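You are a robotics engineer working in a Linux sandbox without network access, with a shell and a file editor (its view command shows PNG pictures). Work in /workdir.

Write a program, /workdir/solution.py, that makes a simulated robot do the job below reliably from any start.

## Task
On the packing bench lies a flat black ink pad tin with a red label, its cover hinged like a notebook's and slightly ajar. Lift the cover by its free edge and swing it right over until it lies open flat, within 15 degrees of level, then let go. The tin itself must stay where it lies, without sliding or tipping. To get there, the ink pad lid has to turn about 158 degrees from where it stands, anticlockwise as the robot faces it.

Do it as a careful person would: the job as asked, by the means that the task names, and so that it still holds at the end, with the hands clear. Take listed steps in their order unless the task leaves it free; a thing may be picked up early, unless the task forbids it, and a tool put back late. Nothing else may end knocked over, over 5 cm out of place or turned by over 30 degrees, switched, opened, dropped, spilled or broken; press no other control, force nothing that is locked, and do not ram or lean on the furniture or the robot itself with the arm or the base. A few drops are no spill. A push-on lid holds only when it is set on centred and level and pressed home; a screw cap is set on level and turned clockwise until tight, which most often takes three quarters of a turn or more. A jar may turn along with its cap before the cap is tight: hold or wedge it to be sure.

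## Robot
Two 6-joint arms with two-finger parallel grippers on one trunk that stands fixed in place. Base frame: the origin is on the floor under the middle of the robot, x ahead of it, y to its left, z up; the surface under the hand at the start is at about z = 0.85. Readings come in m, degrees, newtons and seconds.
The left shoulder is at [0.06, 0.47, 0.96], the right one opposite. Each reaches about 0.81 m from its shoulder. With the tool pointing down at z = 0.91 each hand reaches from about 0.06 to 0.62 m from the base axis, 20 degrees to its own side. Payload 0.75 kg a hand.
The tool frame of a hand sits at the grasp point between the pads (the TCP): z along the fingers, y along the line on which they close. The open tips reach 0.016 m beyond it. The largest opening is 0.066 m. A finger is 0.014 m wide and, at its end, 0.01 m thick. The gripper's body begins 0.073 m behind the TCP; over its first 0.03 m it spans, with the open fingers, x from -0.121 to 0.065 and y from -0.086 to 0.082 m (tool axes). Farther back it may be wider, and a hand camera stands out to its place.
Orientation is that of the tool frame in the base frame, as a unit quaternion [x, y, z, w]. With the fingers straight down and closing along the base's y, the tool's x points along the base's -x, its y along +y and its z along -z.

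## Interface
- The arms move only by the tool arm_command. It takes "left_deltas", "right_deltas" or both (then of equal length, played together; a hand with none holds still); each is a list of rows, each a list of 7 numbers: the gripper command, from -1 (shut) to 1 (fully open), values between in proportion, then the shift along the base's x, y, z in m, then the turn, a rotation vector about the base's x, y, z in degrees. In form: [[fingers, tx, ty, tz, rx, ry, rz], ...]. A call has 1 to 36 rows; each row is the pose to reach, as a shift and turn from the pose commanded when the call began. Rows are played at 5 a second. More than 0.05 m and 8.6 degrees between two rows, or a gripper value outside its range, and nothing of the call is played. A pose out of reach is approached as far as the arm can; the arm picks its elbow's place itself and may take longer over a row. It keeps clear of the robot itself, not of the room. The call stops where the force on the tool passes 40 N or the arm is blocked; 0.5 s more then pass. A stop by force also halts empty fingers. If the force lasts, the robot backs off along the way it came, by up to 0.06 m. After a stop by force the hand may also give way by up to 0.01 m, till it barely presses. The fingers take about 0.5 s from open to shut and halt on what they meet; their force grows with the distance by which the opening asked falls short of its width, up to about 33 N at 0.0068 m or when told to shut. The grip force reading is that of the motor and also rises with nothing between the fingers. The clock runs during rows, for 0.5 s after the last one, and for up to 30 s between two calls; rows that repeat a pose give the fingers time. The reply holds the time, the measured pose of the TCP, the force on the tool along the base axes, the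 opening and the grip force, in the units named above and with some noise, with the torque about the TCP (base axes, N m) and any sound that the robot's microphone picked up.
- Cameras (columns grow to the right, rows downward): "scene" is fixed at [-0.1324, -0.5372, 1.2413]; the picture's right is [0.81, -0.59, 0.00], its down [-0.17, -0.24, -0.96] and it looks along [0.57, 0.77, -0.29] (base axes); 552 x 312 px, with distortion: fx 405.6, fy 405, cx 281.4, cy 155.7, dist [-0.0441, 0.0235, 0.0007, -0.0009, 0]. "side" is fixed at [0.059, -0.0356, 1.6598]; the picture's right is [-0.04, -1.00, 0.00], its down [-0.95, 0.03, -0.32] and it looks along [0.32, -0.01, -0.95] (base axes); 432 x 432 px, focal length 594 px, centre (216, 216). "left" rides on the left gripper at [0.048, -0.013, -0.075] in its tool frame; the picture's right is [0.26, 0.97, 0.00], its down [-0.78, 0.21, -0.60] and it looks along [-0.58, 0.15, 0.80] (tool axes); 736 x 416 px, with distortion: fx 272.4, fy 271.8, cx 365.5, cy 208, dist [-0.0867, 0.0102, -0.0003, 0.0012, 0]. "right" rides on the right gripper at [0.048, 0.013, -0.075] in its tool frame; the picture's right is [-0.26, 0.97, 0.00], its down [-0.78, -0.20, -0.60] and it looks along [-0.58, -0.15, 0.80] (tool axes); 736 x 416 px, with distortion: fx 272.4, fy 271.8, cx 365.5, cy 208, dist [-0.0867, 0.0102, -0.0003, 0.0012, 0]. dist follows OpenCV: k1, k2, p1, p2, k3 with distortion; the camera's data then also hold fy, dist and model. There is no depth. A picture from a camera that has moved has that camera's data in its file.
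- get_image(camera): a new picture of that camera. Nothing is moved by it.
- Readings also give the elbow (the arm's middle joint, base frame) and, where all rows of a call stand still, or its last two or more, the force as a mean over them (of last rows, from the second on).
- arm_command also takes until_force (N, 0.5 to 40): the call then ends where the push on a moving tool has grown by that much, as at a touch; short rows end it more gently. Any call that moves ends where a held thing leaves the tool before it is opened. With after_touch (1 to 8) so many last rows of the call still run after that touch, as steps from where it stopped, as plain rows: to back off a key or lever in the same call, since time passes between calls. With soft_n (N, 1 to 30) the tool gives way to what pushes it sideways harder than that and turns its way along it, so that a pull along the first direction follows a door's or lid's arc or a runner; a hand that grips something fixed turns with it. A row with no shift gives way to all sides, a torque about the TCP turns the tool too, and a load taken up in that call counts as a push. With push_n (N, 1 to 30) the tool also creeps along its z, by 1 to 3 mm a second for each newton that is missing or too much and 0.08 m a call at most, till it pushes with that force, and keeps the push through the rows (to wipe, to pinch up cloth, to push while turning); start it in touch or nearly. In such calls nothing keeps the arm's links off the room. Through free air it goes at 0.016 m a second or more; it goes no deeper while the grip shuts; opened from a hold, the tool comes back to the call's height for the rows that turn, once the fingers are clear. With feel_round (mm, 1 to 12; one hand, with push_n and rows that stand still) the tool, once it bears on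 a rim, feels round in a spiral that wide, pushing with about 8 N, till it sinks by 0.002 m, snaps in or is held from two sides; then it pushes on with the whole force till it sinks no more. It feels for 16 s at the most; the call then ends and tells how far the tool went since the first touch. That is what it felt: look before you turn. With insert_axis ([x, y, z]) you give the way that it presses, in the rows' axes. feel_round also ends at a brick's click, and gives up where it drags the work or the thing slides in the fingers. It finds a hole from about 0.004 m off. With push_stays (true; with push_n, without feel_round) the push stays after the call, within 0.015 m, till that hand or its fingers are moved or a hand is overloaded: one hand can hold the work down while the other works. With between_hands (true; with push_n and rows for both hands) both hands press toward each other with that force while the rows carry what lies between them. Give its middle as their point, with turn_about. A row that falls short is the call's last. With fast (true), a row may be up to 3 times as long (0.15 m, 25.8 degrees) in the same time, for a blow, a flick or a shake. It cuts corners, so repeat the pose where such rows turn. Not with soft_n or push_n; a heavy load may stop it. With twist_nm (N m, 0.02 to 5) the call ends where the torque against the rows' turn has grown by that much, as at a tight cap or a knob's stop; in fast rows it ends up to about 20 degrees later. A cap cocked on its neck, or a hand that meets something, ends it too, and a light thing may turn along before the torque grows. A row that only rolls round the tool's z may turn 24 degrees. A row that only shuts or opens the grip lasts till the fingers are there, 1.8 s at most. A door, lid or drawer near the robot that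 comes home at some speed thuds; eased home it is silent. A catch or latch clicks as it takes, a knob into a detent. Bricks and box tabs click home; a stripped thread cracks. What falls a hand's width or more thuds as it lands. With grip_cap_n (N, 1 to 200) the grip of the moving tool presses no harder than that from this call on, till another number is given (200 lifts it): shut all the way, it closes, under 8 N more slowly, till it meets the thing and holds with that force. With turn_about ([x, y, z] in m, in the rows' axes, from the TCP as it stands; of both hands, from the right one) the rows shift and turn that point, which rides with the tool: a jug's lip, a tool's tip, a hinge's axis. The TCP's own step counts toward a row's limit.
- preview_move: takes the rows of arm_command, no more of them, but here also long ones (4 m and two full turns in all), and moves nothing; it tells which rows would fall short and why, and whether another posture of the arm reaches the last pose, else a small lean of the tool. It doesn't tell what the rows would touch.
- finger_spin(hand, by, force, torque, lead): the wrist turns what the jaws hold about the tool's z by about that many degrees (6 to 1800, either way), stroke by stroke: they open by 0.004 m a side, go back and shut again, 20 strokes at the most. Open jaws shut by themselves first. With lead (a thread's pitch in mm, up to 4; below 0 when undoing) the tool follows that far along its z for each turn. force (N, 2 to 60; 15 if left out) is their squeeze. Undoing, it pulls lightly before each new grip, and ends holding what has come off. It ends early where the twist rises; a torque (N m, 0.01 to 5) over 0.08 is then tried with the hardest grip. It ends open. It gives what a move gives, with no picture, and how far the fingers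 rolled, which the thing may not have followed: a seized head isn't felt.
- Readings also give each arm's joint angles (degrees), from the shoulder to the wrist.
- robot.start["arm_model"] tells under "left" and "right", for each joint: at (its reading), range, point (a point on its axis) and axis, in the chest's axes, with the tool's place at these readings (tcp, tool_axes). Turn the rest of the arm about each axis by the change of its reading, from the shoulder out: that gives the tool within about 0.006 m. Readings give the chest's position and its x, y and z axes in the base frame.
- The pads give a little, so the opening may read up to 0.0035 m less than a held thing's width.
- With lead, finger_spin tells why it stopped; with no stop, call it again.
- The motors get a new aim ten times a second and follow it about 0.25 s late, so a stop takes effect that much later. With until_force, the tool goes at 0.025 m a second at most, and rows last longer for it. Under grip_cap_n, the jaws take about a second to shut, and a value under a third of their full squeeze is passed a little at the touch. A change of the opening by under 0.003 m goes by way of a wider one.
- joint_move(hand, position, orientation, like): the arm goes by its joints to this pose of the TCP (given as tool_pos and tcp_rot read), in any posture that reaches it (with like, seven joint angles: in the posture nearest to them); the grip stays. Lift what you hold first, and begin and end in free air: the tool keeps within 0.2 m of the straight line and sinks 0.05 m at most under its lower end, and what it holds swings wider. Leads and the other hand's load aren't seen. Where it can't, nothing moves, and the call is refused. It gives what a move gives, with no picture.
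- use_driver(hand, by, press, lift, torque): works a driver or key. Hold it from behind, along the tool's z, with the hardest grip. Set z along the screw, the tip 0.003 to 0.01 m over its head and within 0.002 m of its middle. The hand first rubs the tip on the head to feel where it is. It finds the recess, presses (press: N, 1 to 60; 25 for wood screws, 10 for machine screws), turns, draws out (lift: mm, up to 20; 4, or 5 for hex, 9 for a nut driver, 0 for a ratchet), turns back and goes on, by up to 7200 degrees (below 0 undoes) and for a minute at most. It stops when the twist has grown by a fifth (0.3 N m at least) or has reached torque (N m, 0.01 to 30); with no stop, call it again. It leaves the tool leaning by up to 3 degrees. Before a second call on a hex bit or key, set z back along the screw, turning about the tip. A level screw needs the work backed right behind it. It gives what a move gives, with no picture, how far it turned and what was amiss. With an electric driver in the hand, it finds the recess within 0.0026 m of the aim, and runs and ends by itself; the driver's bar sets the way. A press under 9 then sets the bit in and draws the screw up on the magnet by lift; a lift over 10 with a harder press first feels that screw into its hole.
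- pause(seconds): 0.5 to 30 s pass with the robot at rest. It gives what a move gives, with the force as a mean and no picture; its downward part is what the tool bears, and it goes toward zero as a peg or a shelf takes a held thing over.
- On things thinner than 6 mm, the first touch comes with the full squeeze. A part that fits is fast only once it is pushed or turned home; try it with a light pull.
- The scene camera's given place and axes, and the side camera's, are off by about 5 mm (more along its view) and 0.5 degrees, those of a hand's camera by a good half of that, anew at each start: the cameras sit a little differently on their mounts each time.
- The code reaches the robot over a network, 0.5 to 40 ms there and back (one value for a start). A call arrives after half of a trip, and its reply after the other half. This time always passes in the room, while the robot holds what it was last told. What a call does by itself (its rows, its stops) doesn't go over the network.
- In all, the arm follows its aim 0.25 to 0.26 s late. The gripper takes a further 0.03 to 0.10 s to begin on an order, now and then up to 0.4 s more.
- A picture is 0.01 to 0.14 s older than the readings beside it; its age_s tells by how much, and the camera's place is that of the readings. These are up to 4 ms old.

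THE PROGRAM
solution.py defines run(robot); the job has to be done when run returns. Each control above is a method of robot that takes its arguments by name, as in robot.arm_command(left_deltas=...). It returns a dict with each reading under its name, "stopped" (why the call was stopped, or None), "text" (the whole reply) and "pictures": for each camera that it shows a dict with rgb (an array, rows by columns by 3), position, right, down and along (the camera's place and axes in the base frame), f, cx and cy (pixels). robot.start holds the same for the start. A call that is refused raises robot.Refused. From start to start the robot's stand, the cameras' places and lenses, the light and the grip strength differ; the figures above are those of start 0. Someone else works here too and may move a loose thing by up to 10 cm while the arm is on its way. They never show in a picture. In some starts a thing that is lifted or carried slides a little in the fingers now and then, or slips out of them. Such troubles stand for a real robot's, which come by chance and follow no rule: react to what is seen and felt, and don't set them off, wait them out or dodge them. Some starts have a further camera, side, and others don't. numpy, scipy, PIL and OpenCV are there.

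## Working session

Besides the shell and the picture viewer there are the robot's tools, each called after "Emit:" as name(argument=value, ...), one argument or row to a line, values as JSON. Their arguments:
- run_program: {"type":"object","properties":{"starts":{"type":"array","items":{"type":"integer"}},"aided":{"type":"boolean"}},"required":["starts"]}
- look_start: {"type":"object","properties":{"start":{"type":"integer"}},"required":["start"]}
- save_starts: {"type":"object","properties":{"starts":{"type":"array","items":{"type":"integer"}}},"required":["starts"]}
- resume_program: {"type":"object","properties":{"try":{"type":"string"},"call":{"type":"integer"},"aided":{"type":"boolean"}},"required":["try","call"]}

Start 0 reads:
clock: 0.0
left_tool_pos: [0.3439, 0.0856, 1.0413]
left_tcp_rot: [0.0, 1.0, 0.006, -0.004]
left_wrist_force: [0.4, 0.6, -0.3]
left_wrist_torque: [-0.08, -0.05, 0.01]
left_grip_width: 0.066
left_finger_force: 0.0
left_joint angles: [53.5, 25.5, 0.0, 57.6, 0.0, 97.7, 53.5]
left_elbow: [0.1686, 0.3228, 1.2061]
right_tool_pos: [0.3125, -0.1659, 1.07]
right_tcp_rot: [-0.001, 1.0, -0.003, -0.004]
right_wrist_force: [0.0, -0.6, -0.8]
right_wrist_torque: [0.02, 0.01, 0.02]
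right_grip_width: 0.0657
right_finger_force: 0.1
right_joint angles: [50.3, 7.5, 0.0, 78.7, 0.0, 94.4, 50.1]
right_elbow: [0.1221, -0.3945, 1.2512]
chest position: [-0.0, -0.0001, 0.9601]
chest axes: [[1.0, 0.0, 0.0], [0.0, 1.0, 0.0], [0.0, 0.0, 1.0]]
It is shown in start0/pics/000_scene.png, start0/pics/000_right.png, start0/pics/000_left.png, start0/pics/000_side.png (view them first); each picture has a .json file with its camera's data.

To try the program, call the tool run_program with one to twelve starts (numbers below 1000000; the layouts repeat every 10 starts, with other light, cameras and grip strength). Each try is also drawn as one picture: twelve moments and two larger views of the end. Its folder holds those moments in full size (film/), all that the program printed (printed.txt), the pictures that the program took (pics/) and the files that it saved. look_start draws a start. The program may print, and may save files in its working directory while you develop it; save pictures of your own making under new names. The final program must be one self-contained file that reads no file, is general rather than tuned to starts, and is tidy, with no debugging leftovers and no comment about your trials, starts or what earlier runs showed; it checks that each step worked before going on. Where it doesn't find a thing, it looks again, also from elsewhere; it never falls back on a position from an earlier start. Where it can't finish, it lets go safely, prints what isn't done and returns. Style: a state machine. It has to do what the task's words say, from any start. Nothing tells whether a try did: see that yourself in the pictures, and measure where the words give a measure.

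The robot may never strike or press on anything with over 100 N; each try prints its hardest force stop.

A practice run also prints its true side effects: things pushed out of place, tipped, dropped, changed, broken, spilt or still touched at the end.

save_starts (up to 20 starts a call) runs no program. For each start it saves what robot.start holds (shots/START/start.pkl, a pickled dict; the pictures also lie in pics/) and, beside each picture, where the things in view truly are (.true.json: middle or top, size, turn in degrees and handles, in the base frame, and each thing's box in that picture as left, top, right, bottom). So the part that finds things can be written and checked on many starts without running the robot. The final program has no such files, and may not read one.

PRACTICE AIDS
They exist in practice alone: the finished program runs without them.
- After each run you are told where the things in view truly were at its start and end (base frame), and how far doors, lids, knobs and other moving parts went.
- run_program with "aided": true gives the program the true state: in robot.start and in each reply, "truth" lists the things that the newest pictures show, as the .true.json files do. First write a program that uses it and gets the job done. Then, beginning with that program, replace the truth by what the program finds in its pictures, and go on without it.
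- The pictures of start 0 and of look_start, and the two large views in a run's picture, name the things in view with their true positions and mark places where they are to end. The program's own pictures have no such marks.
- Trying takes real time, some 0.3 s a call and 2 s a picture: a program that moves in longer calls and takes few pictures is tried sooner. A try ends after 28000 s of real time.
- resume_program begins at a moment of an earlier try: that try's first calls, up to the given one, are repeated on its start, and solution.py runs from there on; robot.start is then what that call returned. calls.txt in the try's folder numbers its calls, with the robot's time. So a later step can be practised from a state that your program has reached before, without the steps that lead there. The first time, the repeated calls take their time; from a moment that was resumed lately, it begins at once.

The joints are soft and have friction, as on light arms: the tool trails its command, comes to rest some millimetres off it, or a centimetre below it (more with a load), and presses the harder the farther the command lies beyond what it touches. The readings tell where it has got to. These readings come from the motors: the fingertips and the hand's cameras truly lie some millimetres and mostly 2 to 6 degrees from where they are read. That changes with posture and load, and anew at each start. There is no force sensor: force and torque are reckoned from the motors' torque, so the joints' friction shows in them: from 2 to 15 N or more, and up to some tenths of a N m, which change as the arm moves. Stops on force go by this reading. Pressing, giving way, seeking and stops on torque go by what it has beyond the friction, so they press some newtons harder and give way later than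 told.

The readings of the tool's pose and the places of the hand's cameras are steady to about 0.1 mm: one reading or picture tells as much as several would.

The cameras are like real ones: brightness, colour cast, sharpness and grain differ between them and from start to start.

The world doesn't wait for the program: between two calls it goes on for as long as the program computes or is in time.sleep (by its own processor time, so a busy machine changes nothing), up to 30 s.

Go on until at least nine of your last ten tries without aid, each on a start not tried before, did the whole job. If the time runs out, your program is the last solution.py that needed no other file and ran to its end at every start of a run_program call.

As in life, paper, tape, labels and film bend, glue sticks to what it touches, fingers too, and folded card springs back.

```bash
cd /workdir; ls -laR . | head -60; for f in start0/pics/*.json; do echo $f; cat $f; echo; done; nproc; python3 -V
```

```text
.:
total 16
drwxr-xr-x  4 agent agent 4096 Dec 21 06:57 .
drwxr-xr-x 22 root  root  4096 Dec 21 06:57 ..
drwxr-xr-x  2 agent agent 4096 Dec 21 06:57 pics
drwxr-xr-x  3 agent agent 4096 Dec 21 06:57 start0

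./pics:
total 8
drwxr-xr-x 2 agent agent 4096 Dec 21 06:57 .
drwxr-xr-x 4 agent agent 4096 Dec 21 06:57 ..

./start0:
total 12
drwxr-xr-x 3 agent agent 4096 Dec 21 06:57 .
drwxr-xr-x 4 agent agent 4096 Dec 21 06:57 ..
drwxr-xr-x 2 agent agent 4096 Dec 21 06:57 pics

./start0/pics:
total 1124
drwxr-xr-x 2 agent agent   4096 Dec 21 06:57 .
drwxr-xr-x 3 agent agent   4096 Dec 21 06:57 ..
-rw-r--r-- 1 agent agent    276 Jan  1  1970 000_left.json
-rw-r--r-- 1 agent agent 342402 Jan  1  1970 000_left.png
-rw-r--r-- 1 agent agent    279 Jan  1  1970 000_right.json
-rw-r--r-- 1 agent agent 338849 Jan  1  1970 000_right.png
-rw-r--r-- 1 agent agent    279 Jan  1  1970 000_scene.json
-rw-r--r-- 1 agent agent 217403 Jan  1  1970 000_scene.png
-rw-r--r-- 1 agent agent    197 Jan  1  1970 000_side.json
-rw-r--r-- 1 agent agent 220574 Jan  1  1970 000_side.png
start0/pics/000_left.json
{"position": [0.2967, 0.0716, 1.1157], "right": [-0.2557, 0.9667, 0.0136], "down": [0.7812, 0.1983, 0.5919], "along": [0.5695, 0.162, -0.8059], "f": 272.4, "cx": 365.5, "cy": 208.0, "fy": 271.8, "dist": [-0.0867, 0.0102, -0.0003, 0.0012, 0], "model": "radial", "age_s": 0.028}
start0/pics/000_right.json
{"position": [0.2647, -0.1527, 1.1449], "right": [0.2543, 0.9671, -0.0088], "down": [0.7799, -0.1996, 0.5931], "along": [0.5718, -0.1577, -0.805], "f": 272.4, "cx": 365.5, "cy": 208.0, "fy": 271.8, "dist": [-0.0867, 0.0102, -0.0003, 0.0012, 0], "model": "radial", "age_s": 0.031}
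start0/pics/000_scene.json
{"position": [-0.1324, -0.5372, 1.2413], "right": [0.8065, -0.5912, 0.0], "down": [-0.1728, -0.2358, -0.9563], "along": [0.5654, 0.7713, -0.2923], "f": 405.6, "cx": 281.4, "cy": 155.7, "fy": 405.0, "dist": [-0.0441, 0.0235, 0.0007, -0.0009, 0], "model": "radial", "age_s": 0.077}
start0/pics/000_side.json
{"position": [0.059, -0.0356, 1.6598], "right": [-0.0351, -0.9994, 0.0], "down": [-0.9454, 0.0332, -0.3242], "along": [0.324, -0.0114, -0.946], "f": 593.5, "cx": 216.0, "cy": 216.0, "age_s": 0.066}
2
Python 3.13.15
```

View /workdir/start0/pics/000_scene.png

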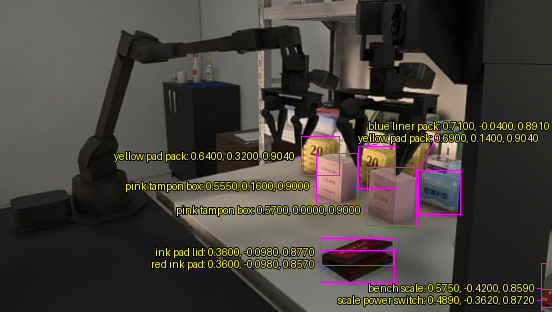

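View /workdir/start0/pics/000_right.png

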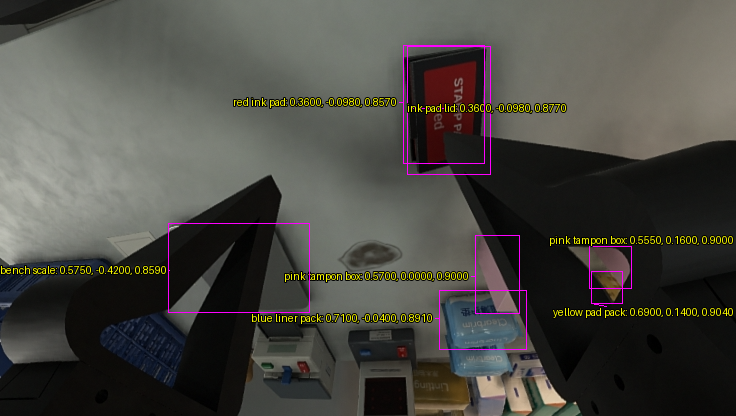

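View /workdir/start0/pics/000_left.png

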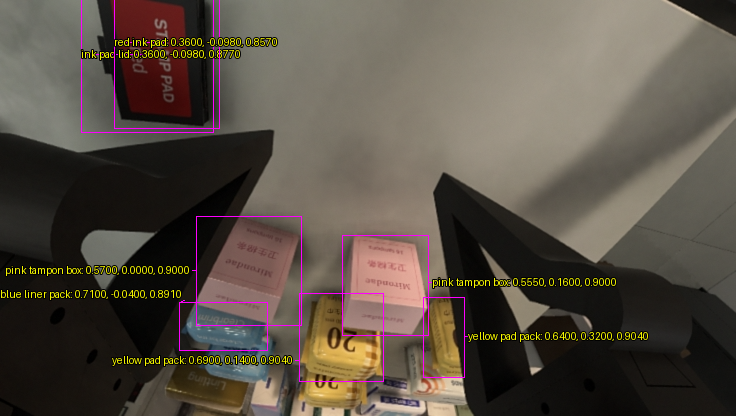

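View /workdir/start0/pics/000_side.png

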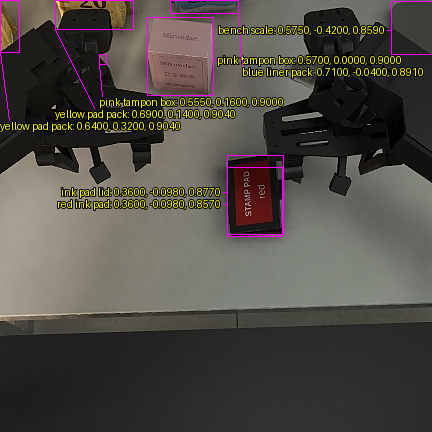

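Emit:
save_starts(
  starts=[0,1,2,3,4,5,6,7,8,9,10,11,12,13,14,15,16,17,18,19],
)

```text
shots/0: start.pkl, pics/000_scene.true.json, pics/000_right.true.json, pics/000_left.true.json, pics/000_side.true.json
shots/1: start.pkl, pics/000_scene.true.json, pics/000_right.true.json, pics/000_left.true.json, pics/000_side.true.json
shots/2: start.pkl, pics/000_scene.true.json, pics/000_right.true.json, pics/000_left.true.json, pics/000_side.true.json
shots/3: start.pkl, pics/000_scene.true.json, pics/000_right.true.json, pics/000_left.true.json, pics/000_side.true.json
shots/4: start.pkl, pics/000_scene.true.json, pics/000_right.true.json, pics/000_left.true.json, pics/000_side.true.json
shots/5: start.pkl, pics/000_scene.true.json, pics/000_right.true.json, pics/000_left.true.json, pics/000_side.true.json
shots/6: start.pkl, pics/000_scene.true.json, pics/000_right.true.json, pics/000_left.true.json, pics/000_side.true.json
shots/7: start.pkl, pics/000_scene.true.json, pics/000_right.true.json, pics/000_left.true.json, pics/000_side.true.json
shots/8: start.pkl, pics/000_scene.true.json, pics/000_right.true.json, pics/000_left.true.json, pics/000_side.true.json
shots/9: start.pkl, pics/000_scene.true.json, pics/000_right.true.json, pics/000_left.true.json, pics/000_side.true.json
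shots/10: start.pkl, pics/000_scene.true.json, pics/000_right.true.json, pics/000_left.true.json, pics/000_side.true.json
shots/11: start.pkl, pics/000_scene.true.json, pics/000_right.true.json, pics/000_left.true.json, pics/000_side.true.json
shots/12: start.pkl, pics/000_scene.true.json, pics/000_right.true.json, pics/000_left.true.json, pics/000_side.true.json
shots/13: start.pkl, pics/000_scene.true.json, pics/000_right.true.json, pics/000_left.true.json, pics/000_side.true.json
shots/14: start.pkl, pics/000_scene.true.json, pics/000_right.true.json, pics/000_left.true.json, pics/000_side.true.json
shots/15: start.pkl, pics/000_scene.true.json, pics/000_right.true.json, pics/000_left.true.json, pics/000_side.true.json
shots/16: start.pkl, pics/000_scene.true.json, pics/000_right.true.json, pics/000_left.true.json, pics/000_side.true.json
shots/17: start.pkl, pics/000_scene.true.json, pics/000_right.true.json, pics/000_left.true.json, pics/000_side.true.json
shots/18: start.pkl, pics/000_scene.true.json, pics/000_right.true.json, pics/000_left.true.json, pics/000_side.true.json
shots/19: start.pkl, pics/000_scene.true.json, pics/000_right.true.json, pics/000_left.true.json, pics/000_side.true.json
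```

```bash
cd /workdir; ls shots/1 shots/1/pics; cat shots/0/pics/000_right.true.json; echo; python3 -c "
import pickle,json
d=pickle.load(open('shots/0/start.pkl','rb'))
for k,v in d.items():
    if k=='pictures':
        for c,p in v.items(): print(c,{a:(b.shape if a=='rgb' else b) for a,b in p.items()})
    else: print(k,':',v)
"
python3 - <<'E'
import json,glob,pickle
for s in range(20):
    d=pickle.load(open(f'/workdir/shots/{s}/start.pkl','rb'))
    seen={}
    for f in glob.glob(f'/workdir/shots/{s}/pics/*.true.json'):
        t=json.load(open(f))
        L=t if isinstance(t,list) else t.get('things',t)
        for o in L:
            if 'ink' in json.dumps(o) and 'pink' not in json.dumps(o):
                seen[o['name']]={k:v for k,v in o.items() if k!='box'}
    print(s,list(d['pictures']),d['left_tool_pos'],d['right_tool_pos'])
    for v in seen.values(): print('   ',v)
E
```

```text
shots/1:
pics
start.pkl

shots/1/pics:
000_left.json
000_left.png
000_left.true.json
000_right.json
000_right.png
000_right.true.json
000_scene.json
000_scene.png
000_scene.true.json
000_side.json
000_side.png
000_side.true.json
{"time_s": 0.0, "things": [{"name": "ink pad lid", "centre": [0.36, -0.098, 0.877], "handles": [[0.36, -0.135, 0.887]], "moves": "turns", "axis": [-1.0, 0.0, 0.0], "pivot": [0.36, -0.062, 0.86], "now": 17.4, "shut_open": [0.0, 175.0], "box": [407, 46, 490, 174]}, {"name": "red ink pad", "centre": [0.36, -0.098, 0.857], "size": [0.11, 0.076, 0.014], "yaw": 0.0, "tilt": 0, "foot_top_z": [0.85, 0.864], "box": [403, 45, 484, 163]}, {"name": "pink tampon box", "centre": [0.555, 0.16, 0.9], "size": [0.085, 0.058, 0.1], "yaw": -87.0, "tilt": 0, "foot_top_z": [0.85, 0.95], "box": [589, 246, 631, 288]}, {"name": "pink tampon box", "centre": [0.57, 0.0, 0.9], "size":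 [0.085, 0.058, 0.1], "yaw": -99.0, "tilt": 0, "foot_top_z": [0.85, 0.95], "box": [475, 235, 519, 313]}, {"name": "scale power switch", "centre": [0.489, -0.362, 0.872], "handles": [[0.498, -0.362, 0.877]], "moves": "turns", "axis": [0.0, 1.0, 0.0], "pivot": [0.489, -0.362, 0.869], "now": -9.0, "shut_open": [-9.0, 9.0]}, {"name": "yellow pad pack", "centre": [0.69, 0.14, 0.904], "size": [0.12, 0.077, 0.107], "yaw": -95.0, "tilt": 0, "foot_top_z": [0.85, 0.957], "box": [591, 271, 622, 303]}, {"name": "yellow pad pack", "centre": [0.64, 0.32, 0.904], "size": [0.12, 0.077, 0.107], "yaw": -76.0, "tilt": 0, "foot_top_z": [0.85, 0.957]}, {"name": "blue liner pack", "centre": [0.71, -0.04, 0.891], "size": [0.119, 0.059, 0.081], "yaw": -86.0, "tilt": 0, "foot_top_z": [0.85, 0.931], "box": [439, 290, 526, 349]}, {"name": "bench scale", "centre": [0.575, -0.42, 0.859], "size": [0.17, 0.22, 0.018], "yaw": -90.0, "tilt": 0, "foot_top_z": [0.85, 0.868], "box": [168, 223, 309, 312]}]}
stopped : None
text : clock: 0.0
left_tool_pos: [0.3439, 0.0856, 1.0413]
left_tcp_rot: [0.0, 1.0, 0.006, -0.004]
left_wrist_force: [0.4, 0.6, -0.3]
left_wrist_torque: [-0.08, -0.05, 0.01]
left_grip_width: 0.066
left_finger_force: 0.0
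left_joint angles: [53.5, 25.5, 0.0, 57.6, 0.0, 97.7, 53.5]
left_elbow: [0.1686, 0.3228, 1.2061]
right_tool_pos: [0.3125, -0.1659, 1.07]
right_tcp_rot: [-0.001, 1.0, -0.003, -0.004]
right_wrist_force: [0.0, -0.6, -0.8]
right_wrist_torque: [0.02, 0.01, 0.02]
right_grip_width: 0.0657
right_finger_force: 0.1
right_joint angles: [50.3, 7.5, 0.0, 78.7, 0.0, 94.4, 50.1]
right_elbow: [0.1221, -0.3945, 1.2512]
chest position: [-0.0, -0.0001, 0.9601]
chest axes: [[1.0, 0.0, 0.0], [0.0, 1.0, 0.0], [0.0, 0.0, 1.0]]
clock : 0.0
left_tool_pos : [0.3439, 0.0856, 1.0413]
left_tcp_rot : [0.0, 1.0, 0.006, -0.004]
left_wrist_force : [0.4, 0.6, -0.3]
left_wrist_torque : [-0.08, -0.05, 0.01]
left_grip_width : 0.066
left_finger_force : 0.0
left_joint angles : [53.5, 25.5, 0.0, 57.6, 0.0, 97.7, 53.5]
left_elbow : [0.1686, 0.3228, 1.2061]
right_tool_pos : [0.3125, -0.1659, 1.07]
right_tcp_rot : [-0.001, 1.0, -0.003, -0.004]
right_wrist_force : [0.0, -0.6, -0.8]
right_wrist_torque : [0.02, 0.01, 0.02]
right_grip_width : 0.0657
right_finger_force : 0.1
right_joint angles : [50.3, 7.5, 0.0, 78.7, 0.0, 94.4, 50.1]
right_elbow : [0.1221, -0.3945, 1.2512]
chest position : [-0.0, -0.0001, 0.9601]
chest axes : [[1.0, 0.0, 0.0], [0.0, 1.0, 0.0], [0.0, 0.0, 1.0]]
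scene {'position': array([-0.1324, -0.5372,  1.2413]), 'right': array([ 0.8065, -0.5912,  0.    ]), 'down': array([-0.1728, -0.2358, -0.9563]), 'along': array([ 0.5654,  0.7713, -0.2923]), 'f': 405.6, 'cx': 281.4, 'cy': 155.7, 'fy': 405.0, 'dist': array([-0.0441,  0.0235,  0.0007, -0.0009,  0.    ]), 'model': 'radial', 'age_s': 0.077, 'rgb': (312, 552, 3)}
right {'position': array([ 0.2647, -0.1527,  1.1449]), 'right': array([ 0.2543,  0.9671, -0.0088]), 'down': array([ 0.7799, -0.1996,  0.5931]), 'along': array([ 0.5718, -0.1577, -0.805 ]), 'f': 272.4, 'cx': 365.5, 'cy': 208.0, 'fy': 271.8, 'dist': array([-0.0867,  0.0102, -0.0003,  0.0012,  0.    ]), 'model': 'radial', 'age_s': 0.031, 'rgb': (416, 736, 3)}
left {'position': array([0.2967, 0.0716, 1.1157]), 'right': array([-0.2557,  0.9667,  0.0136]), 'down': array([0.7812, 0.1983, 0.5919]), 'along': array([ 0.5695,  0.162 , -0.8059]), 'f': 272.4, 'cx': 365.5, 'cy': 208.0, 'fy': 271.8, 'dist': array([-0.0867,  0.0102, -0.0003,  0.0012,  0.    ]), 'model': 'radial', 'age_s': 0.028, 'rgb': (416, 736, 3)}
side {'position': array([ 0.059 , -0.0356,  1.6598]), 'right': array([-0.0351, -0.9994,  0.    ]), 'down': array([-0.9454,  0.0332, -0.3242]), 'along': array([ 0.324 , -0.0114, -0.946 ]), 'f': 593.5, 'cx': 216.0, 'cy': 216.0, 'age_s': 0.066, 'rgb': (432, 432, 3)}
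arm_model : {'left': {'at': [53.53, 25.5, 0.0, 57.6, 0.04, 97.74, 53.5], 'range': [[-175.0, 175.0], [-104.0, 70.0], [0.0, 0.0], [2.0, 178.0], [-175.0, 175.0], [-105.0, 126.0], [-175.0, 175.0]], 'point': [[0.06, 0.47, -0.048], [0.06, 0.47, 0.0], [0.06, 0.47, 0.0], [0.1687, 0.3229, 0.2451], [0.2868, 0.1633, 0.2691], [0.3458, 0.0834, 0.2812], [0.3448, 0.0846, 0.1764]], 'axis': [[0.0, 0.0, -1.0], [0.8041, 0.5944, 0.0], [0.0, 0.0, 0.0], [0.8041, 0.5944, 0.0], [-0.5902, 0.7983, -0.12], [0.8042, 0.5944, -0.0007], [0.0094, -0.0114, 0.9999]], 'slides': [False, False, False, False, False, False, False], 'tcp': [0.344, 0.0857, 0.0814], 'tool_axes': [[-1.0, -0.0002, 0.0086], [-0.0002, 0.9999, 0.0114], [-0.0086, 0.0114, -0.9999]]}, 'right': {'at': [50.28, 7.46, 0.0, 78.69, 0.04, 94.44, 50.12], 'range': [[-175.0, 175.0], [-104.0, 70.0], [0.0, 0.0], [2.0, 178.0], [-175.0, 175.0], [-105.0, 126.0], [-175.0, 175.0]], 'point': [[0.06, -0.47, -0.0481], [0.06, -0.47, 0.0], [0.06, -0.47, 0.0], [0.1226, -0.3946, 0.2897], [0.2501, -0.2411, 0.3031], [0.3139, -0.1644, 0.3098], [0.3131, -0.1652, 0.2051]], 'axis': [[0.0, 0.0, 1.0], [-0.7692, 0.639, 0.0], [0.0, 0.0, 0.0], [-0.7692, 0.639, 0.0], [0.6376, 0.7675, 0.0671], [-0.7692, 0.639, 0.0006], [-0.0072, -0.0077, -0.9999]], 'slides': [False, False, False, False, False, False, False], 'tcp': [0.3125, -0.1659, 0.1101], 'tool_axes': [[-1.0, -0.0021, 0.0064], [-0.0021, 1.0, -0.0076], [-0.0064, -0.0076, -1.0]]}}
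0 ['scene', 'right', 'left', 'side'] [0.3439, 0.0856, 1.0413] [0.3125, -0.1659, 1.07]
    {'name': 'ink pad lid', 'centre': [0.36, -0.098, 0.877], 'handles': [[0.36, -0.135, 0.887]], 'moves': 'turns', 'axis': [-1.0, 0.0, 0.0], 'pivot': [0.36, -0.062, 0.86], 'now': 17.4, 'shut_open': [0.0, 175.0]}
    {'name': 'red ink pad', 'centre': [0.36, -0.098, 0.857], 'size': [0.11, 0.076, 0.014], 'yaw': 0.0, 'tilt': 0, 'foot_top_z': [0.85, 0.864]}
1 ['scene', 'right', 'left', 'side'] [0.3687, 0.1984, 1.0434] [0.3463, -0.0756, 1.0419]
    {'name': 'ink pad lid', 'centre': [0.36, 0.002, 0.877], 'handles': [[0.36, -0.035, 0.887]], 'moves': 'turns', 'axis': [-1.0, 0.0, 0.0], 'pivot': [0.36, 0.038, 0.86], 'now': 17.4, 'shut_open': [0.0, 175.0]}
    {'name': 'red ink pad', 'centre': [0.36, 0.002, 0.857], 'size': [0.11, 0.076, 0.014], 'yaw': 0.0, 'tilt': 0, 'foot_top_z': [0.85, 0.864]}
2 ['scene', 'right', 'left', 'side'] [0.3206, 0.1504, 1.0425] [0.3199, -0.1515, 1.0432]
    {'name': 'ink pad lid', 'centre': [0.36, -0.048, 0.877], 'handles': [[0.36, -0.085, 0.887]], 'moves': 'turns', 'axis': [-1.0, 0.0, 0.0], 'pivot': [0.36, -0.012, 0.86], 'now': 17.4, 'shut_open': [0.0, 175.0]}
    {'name': 'red ink pad', 'centre': [0.36, -0.048, 0.857], 'size': [0.11, 0.076, 0.014], 'yaw': 0.0, 'tilt': 0, 'foot_top_z': [0.85, 0.864]}
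3 ['scene', 'right', 'left', 'side'] [0.287, 0.0434, 1.0411] [0.2991, -0.191, 1.1161]
    {'name': 'ink pad lid', 'centre': [0.36, -0.098, 0.877], 'handles': [[0.36, -0.135, 0.887]], 'moves': 'turns', 'axis': [-1.0, 0.0, 0.0], 'pivot': [0.36, -0.062, 0.86], 'now': 17.4, 'shut_open': [0.0, 175.0]}
    {'name': 'red ink pad', 'centre': [0.36, -0.098, 0.857], 'size': [0.11, 0.076, 0.014], 'yaw': 0.0, 'tilt': 0, 'foot_top_z': [0.85, 0.864]}
4 ['scene', 'right', 'left', 'side'] [0.3054, 0.1805, 1.1218] [0.3332, -0.1203, 1.0424]
    {'name': 'ink pad lid', 'centre': [0.36, 0.002, 0.877], 'handles': [[0.36, -0.035, 0.887]], 'moves': 'turns', 'axis': [-1.0, 0.0, 0.0], 'pivot': [0.36, 0.038, 0.86], 'now': 17.4, 'shut_open': [0.0, 175.0]}
    {'name': 'red ink pad', 'centre': [0.36, 0.002, 0.857], 'size': [0.11, 0.076, 0.014], 'yaw': 0.0, 'tilt': 0, 'foot_top_z': [0.85, 0.864]}
5 ['scene', 'right', 'left', 'side'] [0.2685, 0.1107, 1.0978] [0.3291, -0.1312, 1.0418]
    {'name': 'ink pad lid', 'centre': [0.36, -0.048, 0.877], 'handles': [[0.36, -0.085, 0.887]], 'moves': 'turns', 'axis': [-1.0, 0.0, 0.0], 'pivot': [0.36, -0.012, 0.86], 'now': 17.4, 'shut_open': [0.0, 175.0]}
    {'name': 'red ink pad', 'centre': [0.36, -0.048, 0.857], 'size': [0.11, 0.076, 0.014], 'yaw': 0.0, 'tilt': 0, 'foot_top_z': [0.85, 0.864]}
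6 ['scene', 'right', 'left', 'side'] [0.2857, 0.0516, 1.064] [0.3874, -0.2976, 1.0443]
    {'name': 'ink pad lid', 'centre': [0.36, -0.098, 0.877], 'handles': [[0.36, -0.135, 0.887]], 'moves': 'turns', 'axis': [-1.0, 0.0, 0.0], 'pivot': [0.36, -0.062, 0.86], 'now': 17.4, 'shut_open': [0.0, 175.0]}
    {'name': 'red ink pad', 'centre': [0.36, -0.098, 0.857], 'size': [0.11, 0.076, 0.014], 'yaw': 0.0, 'tilt': 0, 'foot_top_z': [0.85, 0.864]}
7 ['scene', 'right', 'left', 'side'] [0.2606, 0.1281, 1.0773] [0.3465, -0.0746, 1.0417]
    {'name': 'ink pad lid', 'centre': [0.36, 0.002, 0.877], 'handles': [[0.36, -0.035, 0.887]], 'moves': 'turns', 'axis': [-1.0, 0.0, 0.0], 'pivot': [0.36, 0.037, 0.86], 'now': 17.4, 'shut_open': [0.0, 175.0]}
    {'name': 'red ink pad', 'centre': [0.36, 0.002, 0.857], 'size': [0.11, 0.076, 0.014], 'yaw': 0.0, 'tilt': 0, 'foot_top_z': [0.85, 0.864]}
8 ['scene', 'right', 'left', 'side'] [0.3294, 0.1305, 1.0424] [0.3214, -0.1485, 1.0431]
    {'name': 'ink pad lid', 'centre': [0.36, -0.048, 0.877], 'handles': [[0.36, -0.085, 0.887]], 'moves': 'turns', 'axis': [-1.0, 0.0, 0.0], 'pivot': [0.36, -0.012, 0.86], 'now': 17.4, 'shut_open': [0.0, 175.0]}
    {'name': 'red ink pad', 'centre': [0.36, -0.048, 0.857], 'size': [0.11, 0.076, 0.014], 'yaw': 0.0, 'tilt': 0, 'foot_top_z': [0.85, 0.864]}
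9 ['scene', 'right', 'left', 'side'] [0.3331, 0.1209, 1.0415] [0.297, -0.194, 1.1321]
    {'name': 'ink pad lid', 'centre': [0.36, -0.098, 0.877], 'handles': [[0.36, -0.135, 0.887]], 'moves': 'turns', 'axis': [-1.0, 0.0, 0.0], 'pivot': [0.36, -0.063, 0.86], 'now': 17.4, 'shut_open': [0.0, 175.0]}
    {'name': 'red ink pad', 'centre': [0.36, -0.098, 0.857], 'size': [0.11, 0.076, 0.014], 'yaw': 0.0, 'tilt': 0, 'foot_top_z': [0.85, 0.864]}
10 ['scene', 'right', 'left', 'side'] [0.3423, 0.0922, 1.0416] [0.3367, -0.2486, 1.0993]
    {'name': 'ink pad lid', 'centre': [0.36, -0.098, 0.877], 'handles': [[0.36, -0.135, 0.887]], 'moves': 'turns', 'axis': [-1.0, 0.0, 0.0], 'pivot': [0.36, -0.062, 0.86], 'now': 17.4, 'shut_open': [0.0, 175.0]}
    {'name': 'red ink pad', 'centre': [0.36, -0.098, 0.857], 'size': [0.11, 0.076, 0.014], 'yaw': 0.0, 'tilt': 0, 'foot_top_z': [0.85, 0.864]}
11 ['scene', 'right', 'left', 'side'] [0.3165, 0.1595, 1.0432] [0.3438, -0.0849, 1.0418]
    {'name': 'ink pad lid', 'centre': [0.36, 0.002, 0.877], 'handles': [[0.36, -0.035, 0.887]], 'moves': 'turns', 'axis': [-1.0, 0.0, 0.0], 'pivot': [0.36, 0.038, 0.86], 'now': 17.4, 'shut_open': [0.0, 175.0]}
    {'name': 'red ink pad', 'centre': [0.36, 0.002, 0.857], 'size': [0.11, 0.076, 0.014], 'yaw': 0.0, 'tilt': 0, 'foot_top_z': [0.85, 0.864]}
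12 ['scene', 'right', 'left', 'side'] [0.3167, 0.1591, 1.0428] [0.2689, -0.1092, 1.0904]
    {'name': 'ink pad lid', 'centre': [0.36, -0.048, 0.877], 'handles': [[0.36, -0.085, 0.887]], 'moves': 'turns', 'axis': [-1.0, 0.0, 0.0], 'pivot': [0.36, -0.012, 0.86], 'now': 17.4, 'shut_open': [0.0, 175.0]}
    {'name': 'red ink pad', 'centre': [0.36, -0.048, 0.857], 'size': [0.11, 0.076, 0.014], 'yaw': 0.0, 'tilt': 0, 'foot_top_z': [0.85, 0.864]}
13 ['scene', 'right', 'left', 'side'] [0.2835, 0.0644, 1.0876] [0.3024, -0.1858, 1.124]
    {'name': 'ink pad lid', 'centre': [0.36, -0.098, 0.877], 'handles': [[0.36, -0.135, 0.887]], 'moves': 'turns', 'axis': [-1.0, 0.0, 0.0], 'pivot': [0.36, -0.062, 0.86], 'now': 17.4, 'shut_open': [0.0, 175.0]}
    {'name': 'red ink pad', 'centre': [0.36, -0.098, 0.857], 'size': [0.11, 0.076, 0.014], 'yaw': 0.0, 'tilt': 0, 'foot_top_z': [0.85, 0.864]}
14 ['scene', 'right', 'left', 'side'] [0.3543, 0.2232, 1.0722] [0.3384, -0.104, 1.0422]
    {'name': 'ink pad lid', 'centre': [0.36, 0.002, 0.877], 'handles': [[0.36, -0.035, 0.887]], 'moves': 'turns', 'axis': [-1.0, 0.0, 0.0], 'pivot': [0.36, 0.038, 0.86], 'now': 17.4, 'shut_open': [0.0, 175.0]}
    {'name': 'red ink pad', 'centre': [0.36, 0.002, 0.857], 'size': [0.11, 0.076, 0.014], 'yaw': 0.0, 'tilt': 0, 'foot_top_z': [0.85, 0.864]}
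15 ['scene', 'right', 'left', 'side'] [0.3313, 0.1263, 1.0422] [0.322, -0.1475, 1.0428]
    {'name': 'ink pad lid', 'centre': [0.36, -0.048, 0.877], 'handles': [[0.36, -0.085, 0.887]], 'moves': 'turns', 'axis': [-1.0, 0.0, 0.0], 'pivot': [0.36, -0.012, 0.86], 'now': 17.4, 'shut_open': [0.0, 175.0]}
    {'name': 'red ink pad', 'centre': [0.36, -0.048, 0.857], 'size': [0.11, 0.076, 0.014], 'yaw': 0.0, 'tilt': 0, 'foot_top_z': [0.85, 0.864]}
16 ['scene', 'right', 'left', 'side'] [0.3438, 0.0841, 1.0416] [0.3557, -0.2204, 1.0655]
    {'name': 'ink pad lid', 'centre': [0.36, -0.098, 0.877], 'handles': [[0.36, -0.135, 0.887]], 'moves': 'turns', 'axis': [-1.0, 0.0, 0.0], 'pivot': [0.36, -0.062, 0.86], 'now': 17.4, 'shut_open': [0.0, 175.0]}
    {'name': 'red ink pad', 'centre': [0.36, -0.098, 0.857], 'size': [0.11, 0.076, 0.014], 'yaw': 0.0, 'tilt': 0, 'foot_top_z': [0.85, 0.864]}
17 ['scene', 'right', 'left', 'side'] [0.3527, 0.2248, 1.043] [0.3401, -0.099, 1.0419]
    {'name': 'ink pad lid', 'centre': [0.36, 0.002, 0.877], 'handles': [[0.36, -0.035, 0.887]], 'moves': 'turns', 'axis': [-1.0, 0.0, 0.0], 'pivot': [0.36, 0.037, 0.86], 'now': 17.4, 'shut_open': [0.0, 175.0]}
    {'name': 'red ink pad', 'centre': [0.36, 0.002, 0.857], 'size': [0.11, 0.076, 0.014], 'yaw': 0.0, 'tilt': 0, 'foot_top_z': [0.85, 0.864]}
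18 ['scene', 'right', 'left', 'side'] [0.3263, 0.1368, 1.0428] [0.3353, -0.1136, 1.0427]
    {'name': 'ink pad lid', 'centre': [0.36, -0.048, 0.877], 'handles': [[0.36, -0.085, 0.887]], 'moves': 'turns', 'axis': [-1.0, 0.0, 0.0], 'pivot': [0.36, -0.013, 0.86], 'now': 17.4, 'shut_open': [0.0, 175.0]}
    {'name': 'red ink pad', 'centre': [0.36, -0.048, 0.857], 'size': [0.11, 0.076, 0.014], 'yaw': 0.0, 'tilt': 0, 'foot_top_z': [0.85, 0.864]}
19 ['scene', 'right', 'left', 'side'] [0.2757, 0.0904, 1.067] [0.3147, -0.1631, 1.0431]
    {'name': 'ink pad lid', 'centre': [0.36, -0.098, 0.877], 'handles': [[0.36, -0.135, 0.887]], 'moves': 'turns', 'axis': [-1.0, 0.0, 0.0], 'pivot': [0.36, -0.062, 0.86], 'now': 17.4, 'shut_open': [0.0, 175.0]}
    {'name': 'red ink pad', 'centre': [0.36, -0.098, 0.857], 'size': [0.11, 0.076, 0.014], 'yaw': 0.0, 'tilt': 0, 'foot_top_z': [0.85, 0.864]}
```

```bash
cd /workdir; mkdir -p dev; cat > dev/mont.py <<'E'
import sys,pickle,cv2,numpy as np
def mont(ims,cols,scale=1.0):
    ims=[cv2.resize(i,None,fx=scale,fy=scale,interpolation=cv2.INTER_AREA if scale<1 else cv2.INTER_CUBIC) for i in ims]
    h=max(i.shape[0] for i in ims);w=max(i.shape[1] for i in ims)
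    rows=(len(ims)+cols-1)//cols
    o=np.zeros((rows*h,cols*w,3),np.uint8)
    for k,i in enumerate(ims):
        o[(k//cols)*h:(k//cols)*h+i.shape[0],(k%cols)*w:(k%cols)*w+i.shape[1]]=i
    return o
def load(s): return pickle.load(open(f'/workdir/shots/{s}/start.pkl','rb'))
def save(n,im): cv2.imwrite(n,im[...,::-1])
E
cd dev; python3 -c "
from mont import *
for c in ['scene','right','left','side']:
    save(f'm_{c}.png',mont([load(s)['pictures'][c]['rgb'] for s in range(12)],3 if c!='side' else 4,0.8 if c in('right','left') else 1.0))
"
```

```text
(no output)
```

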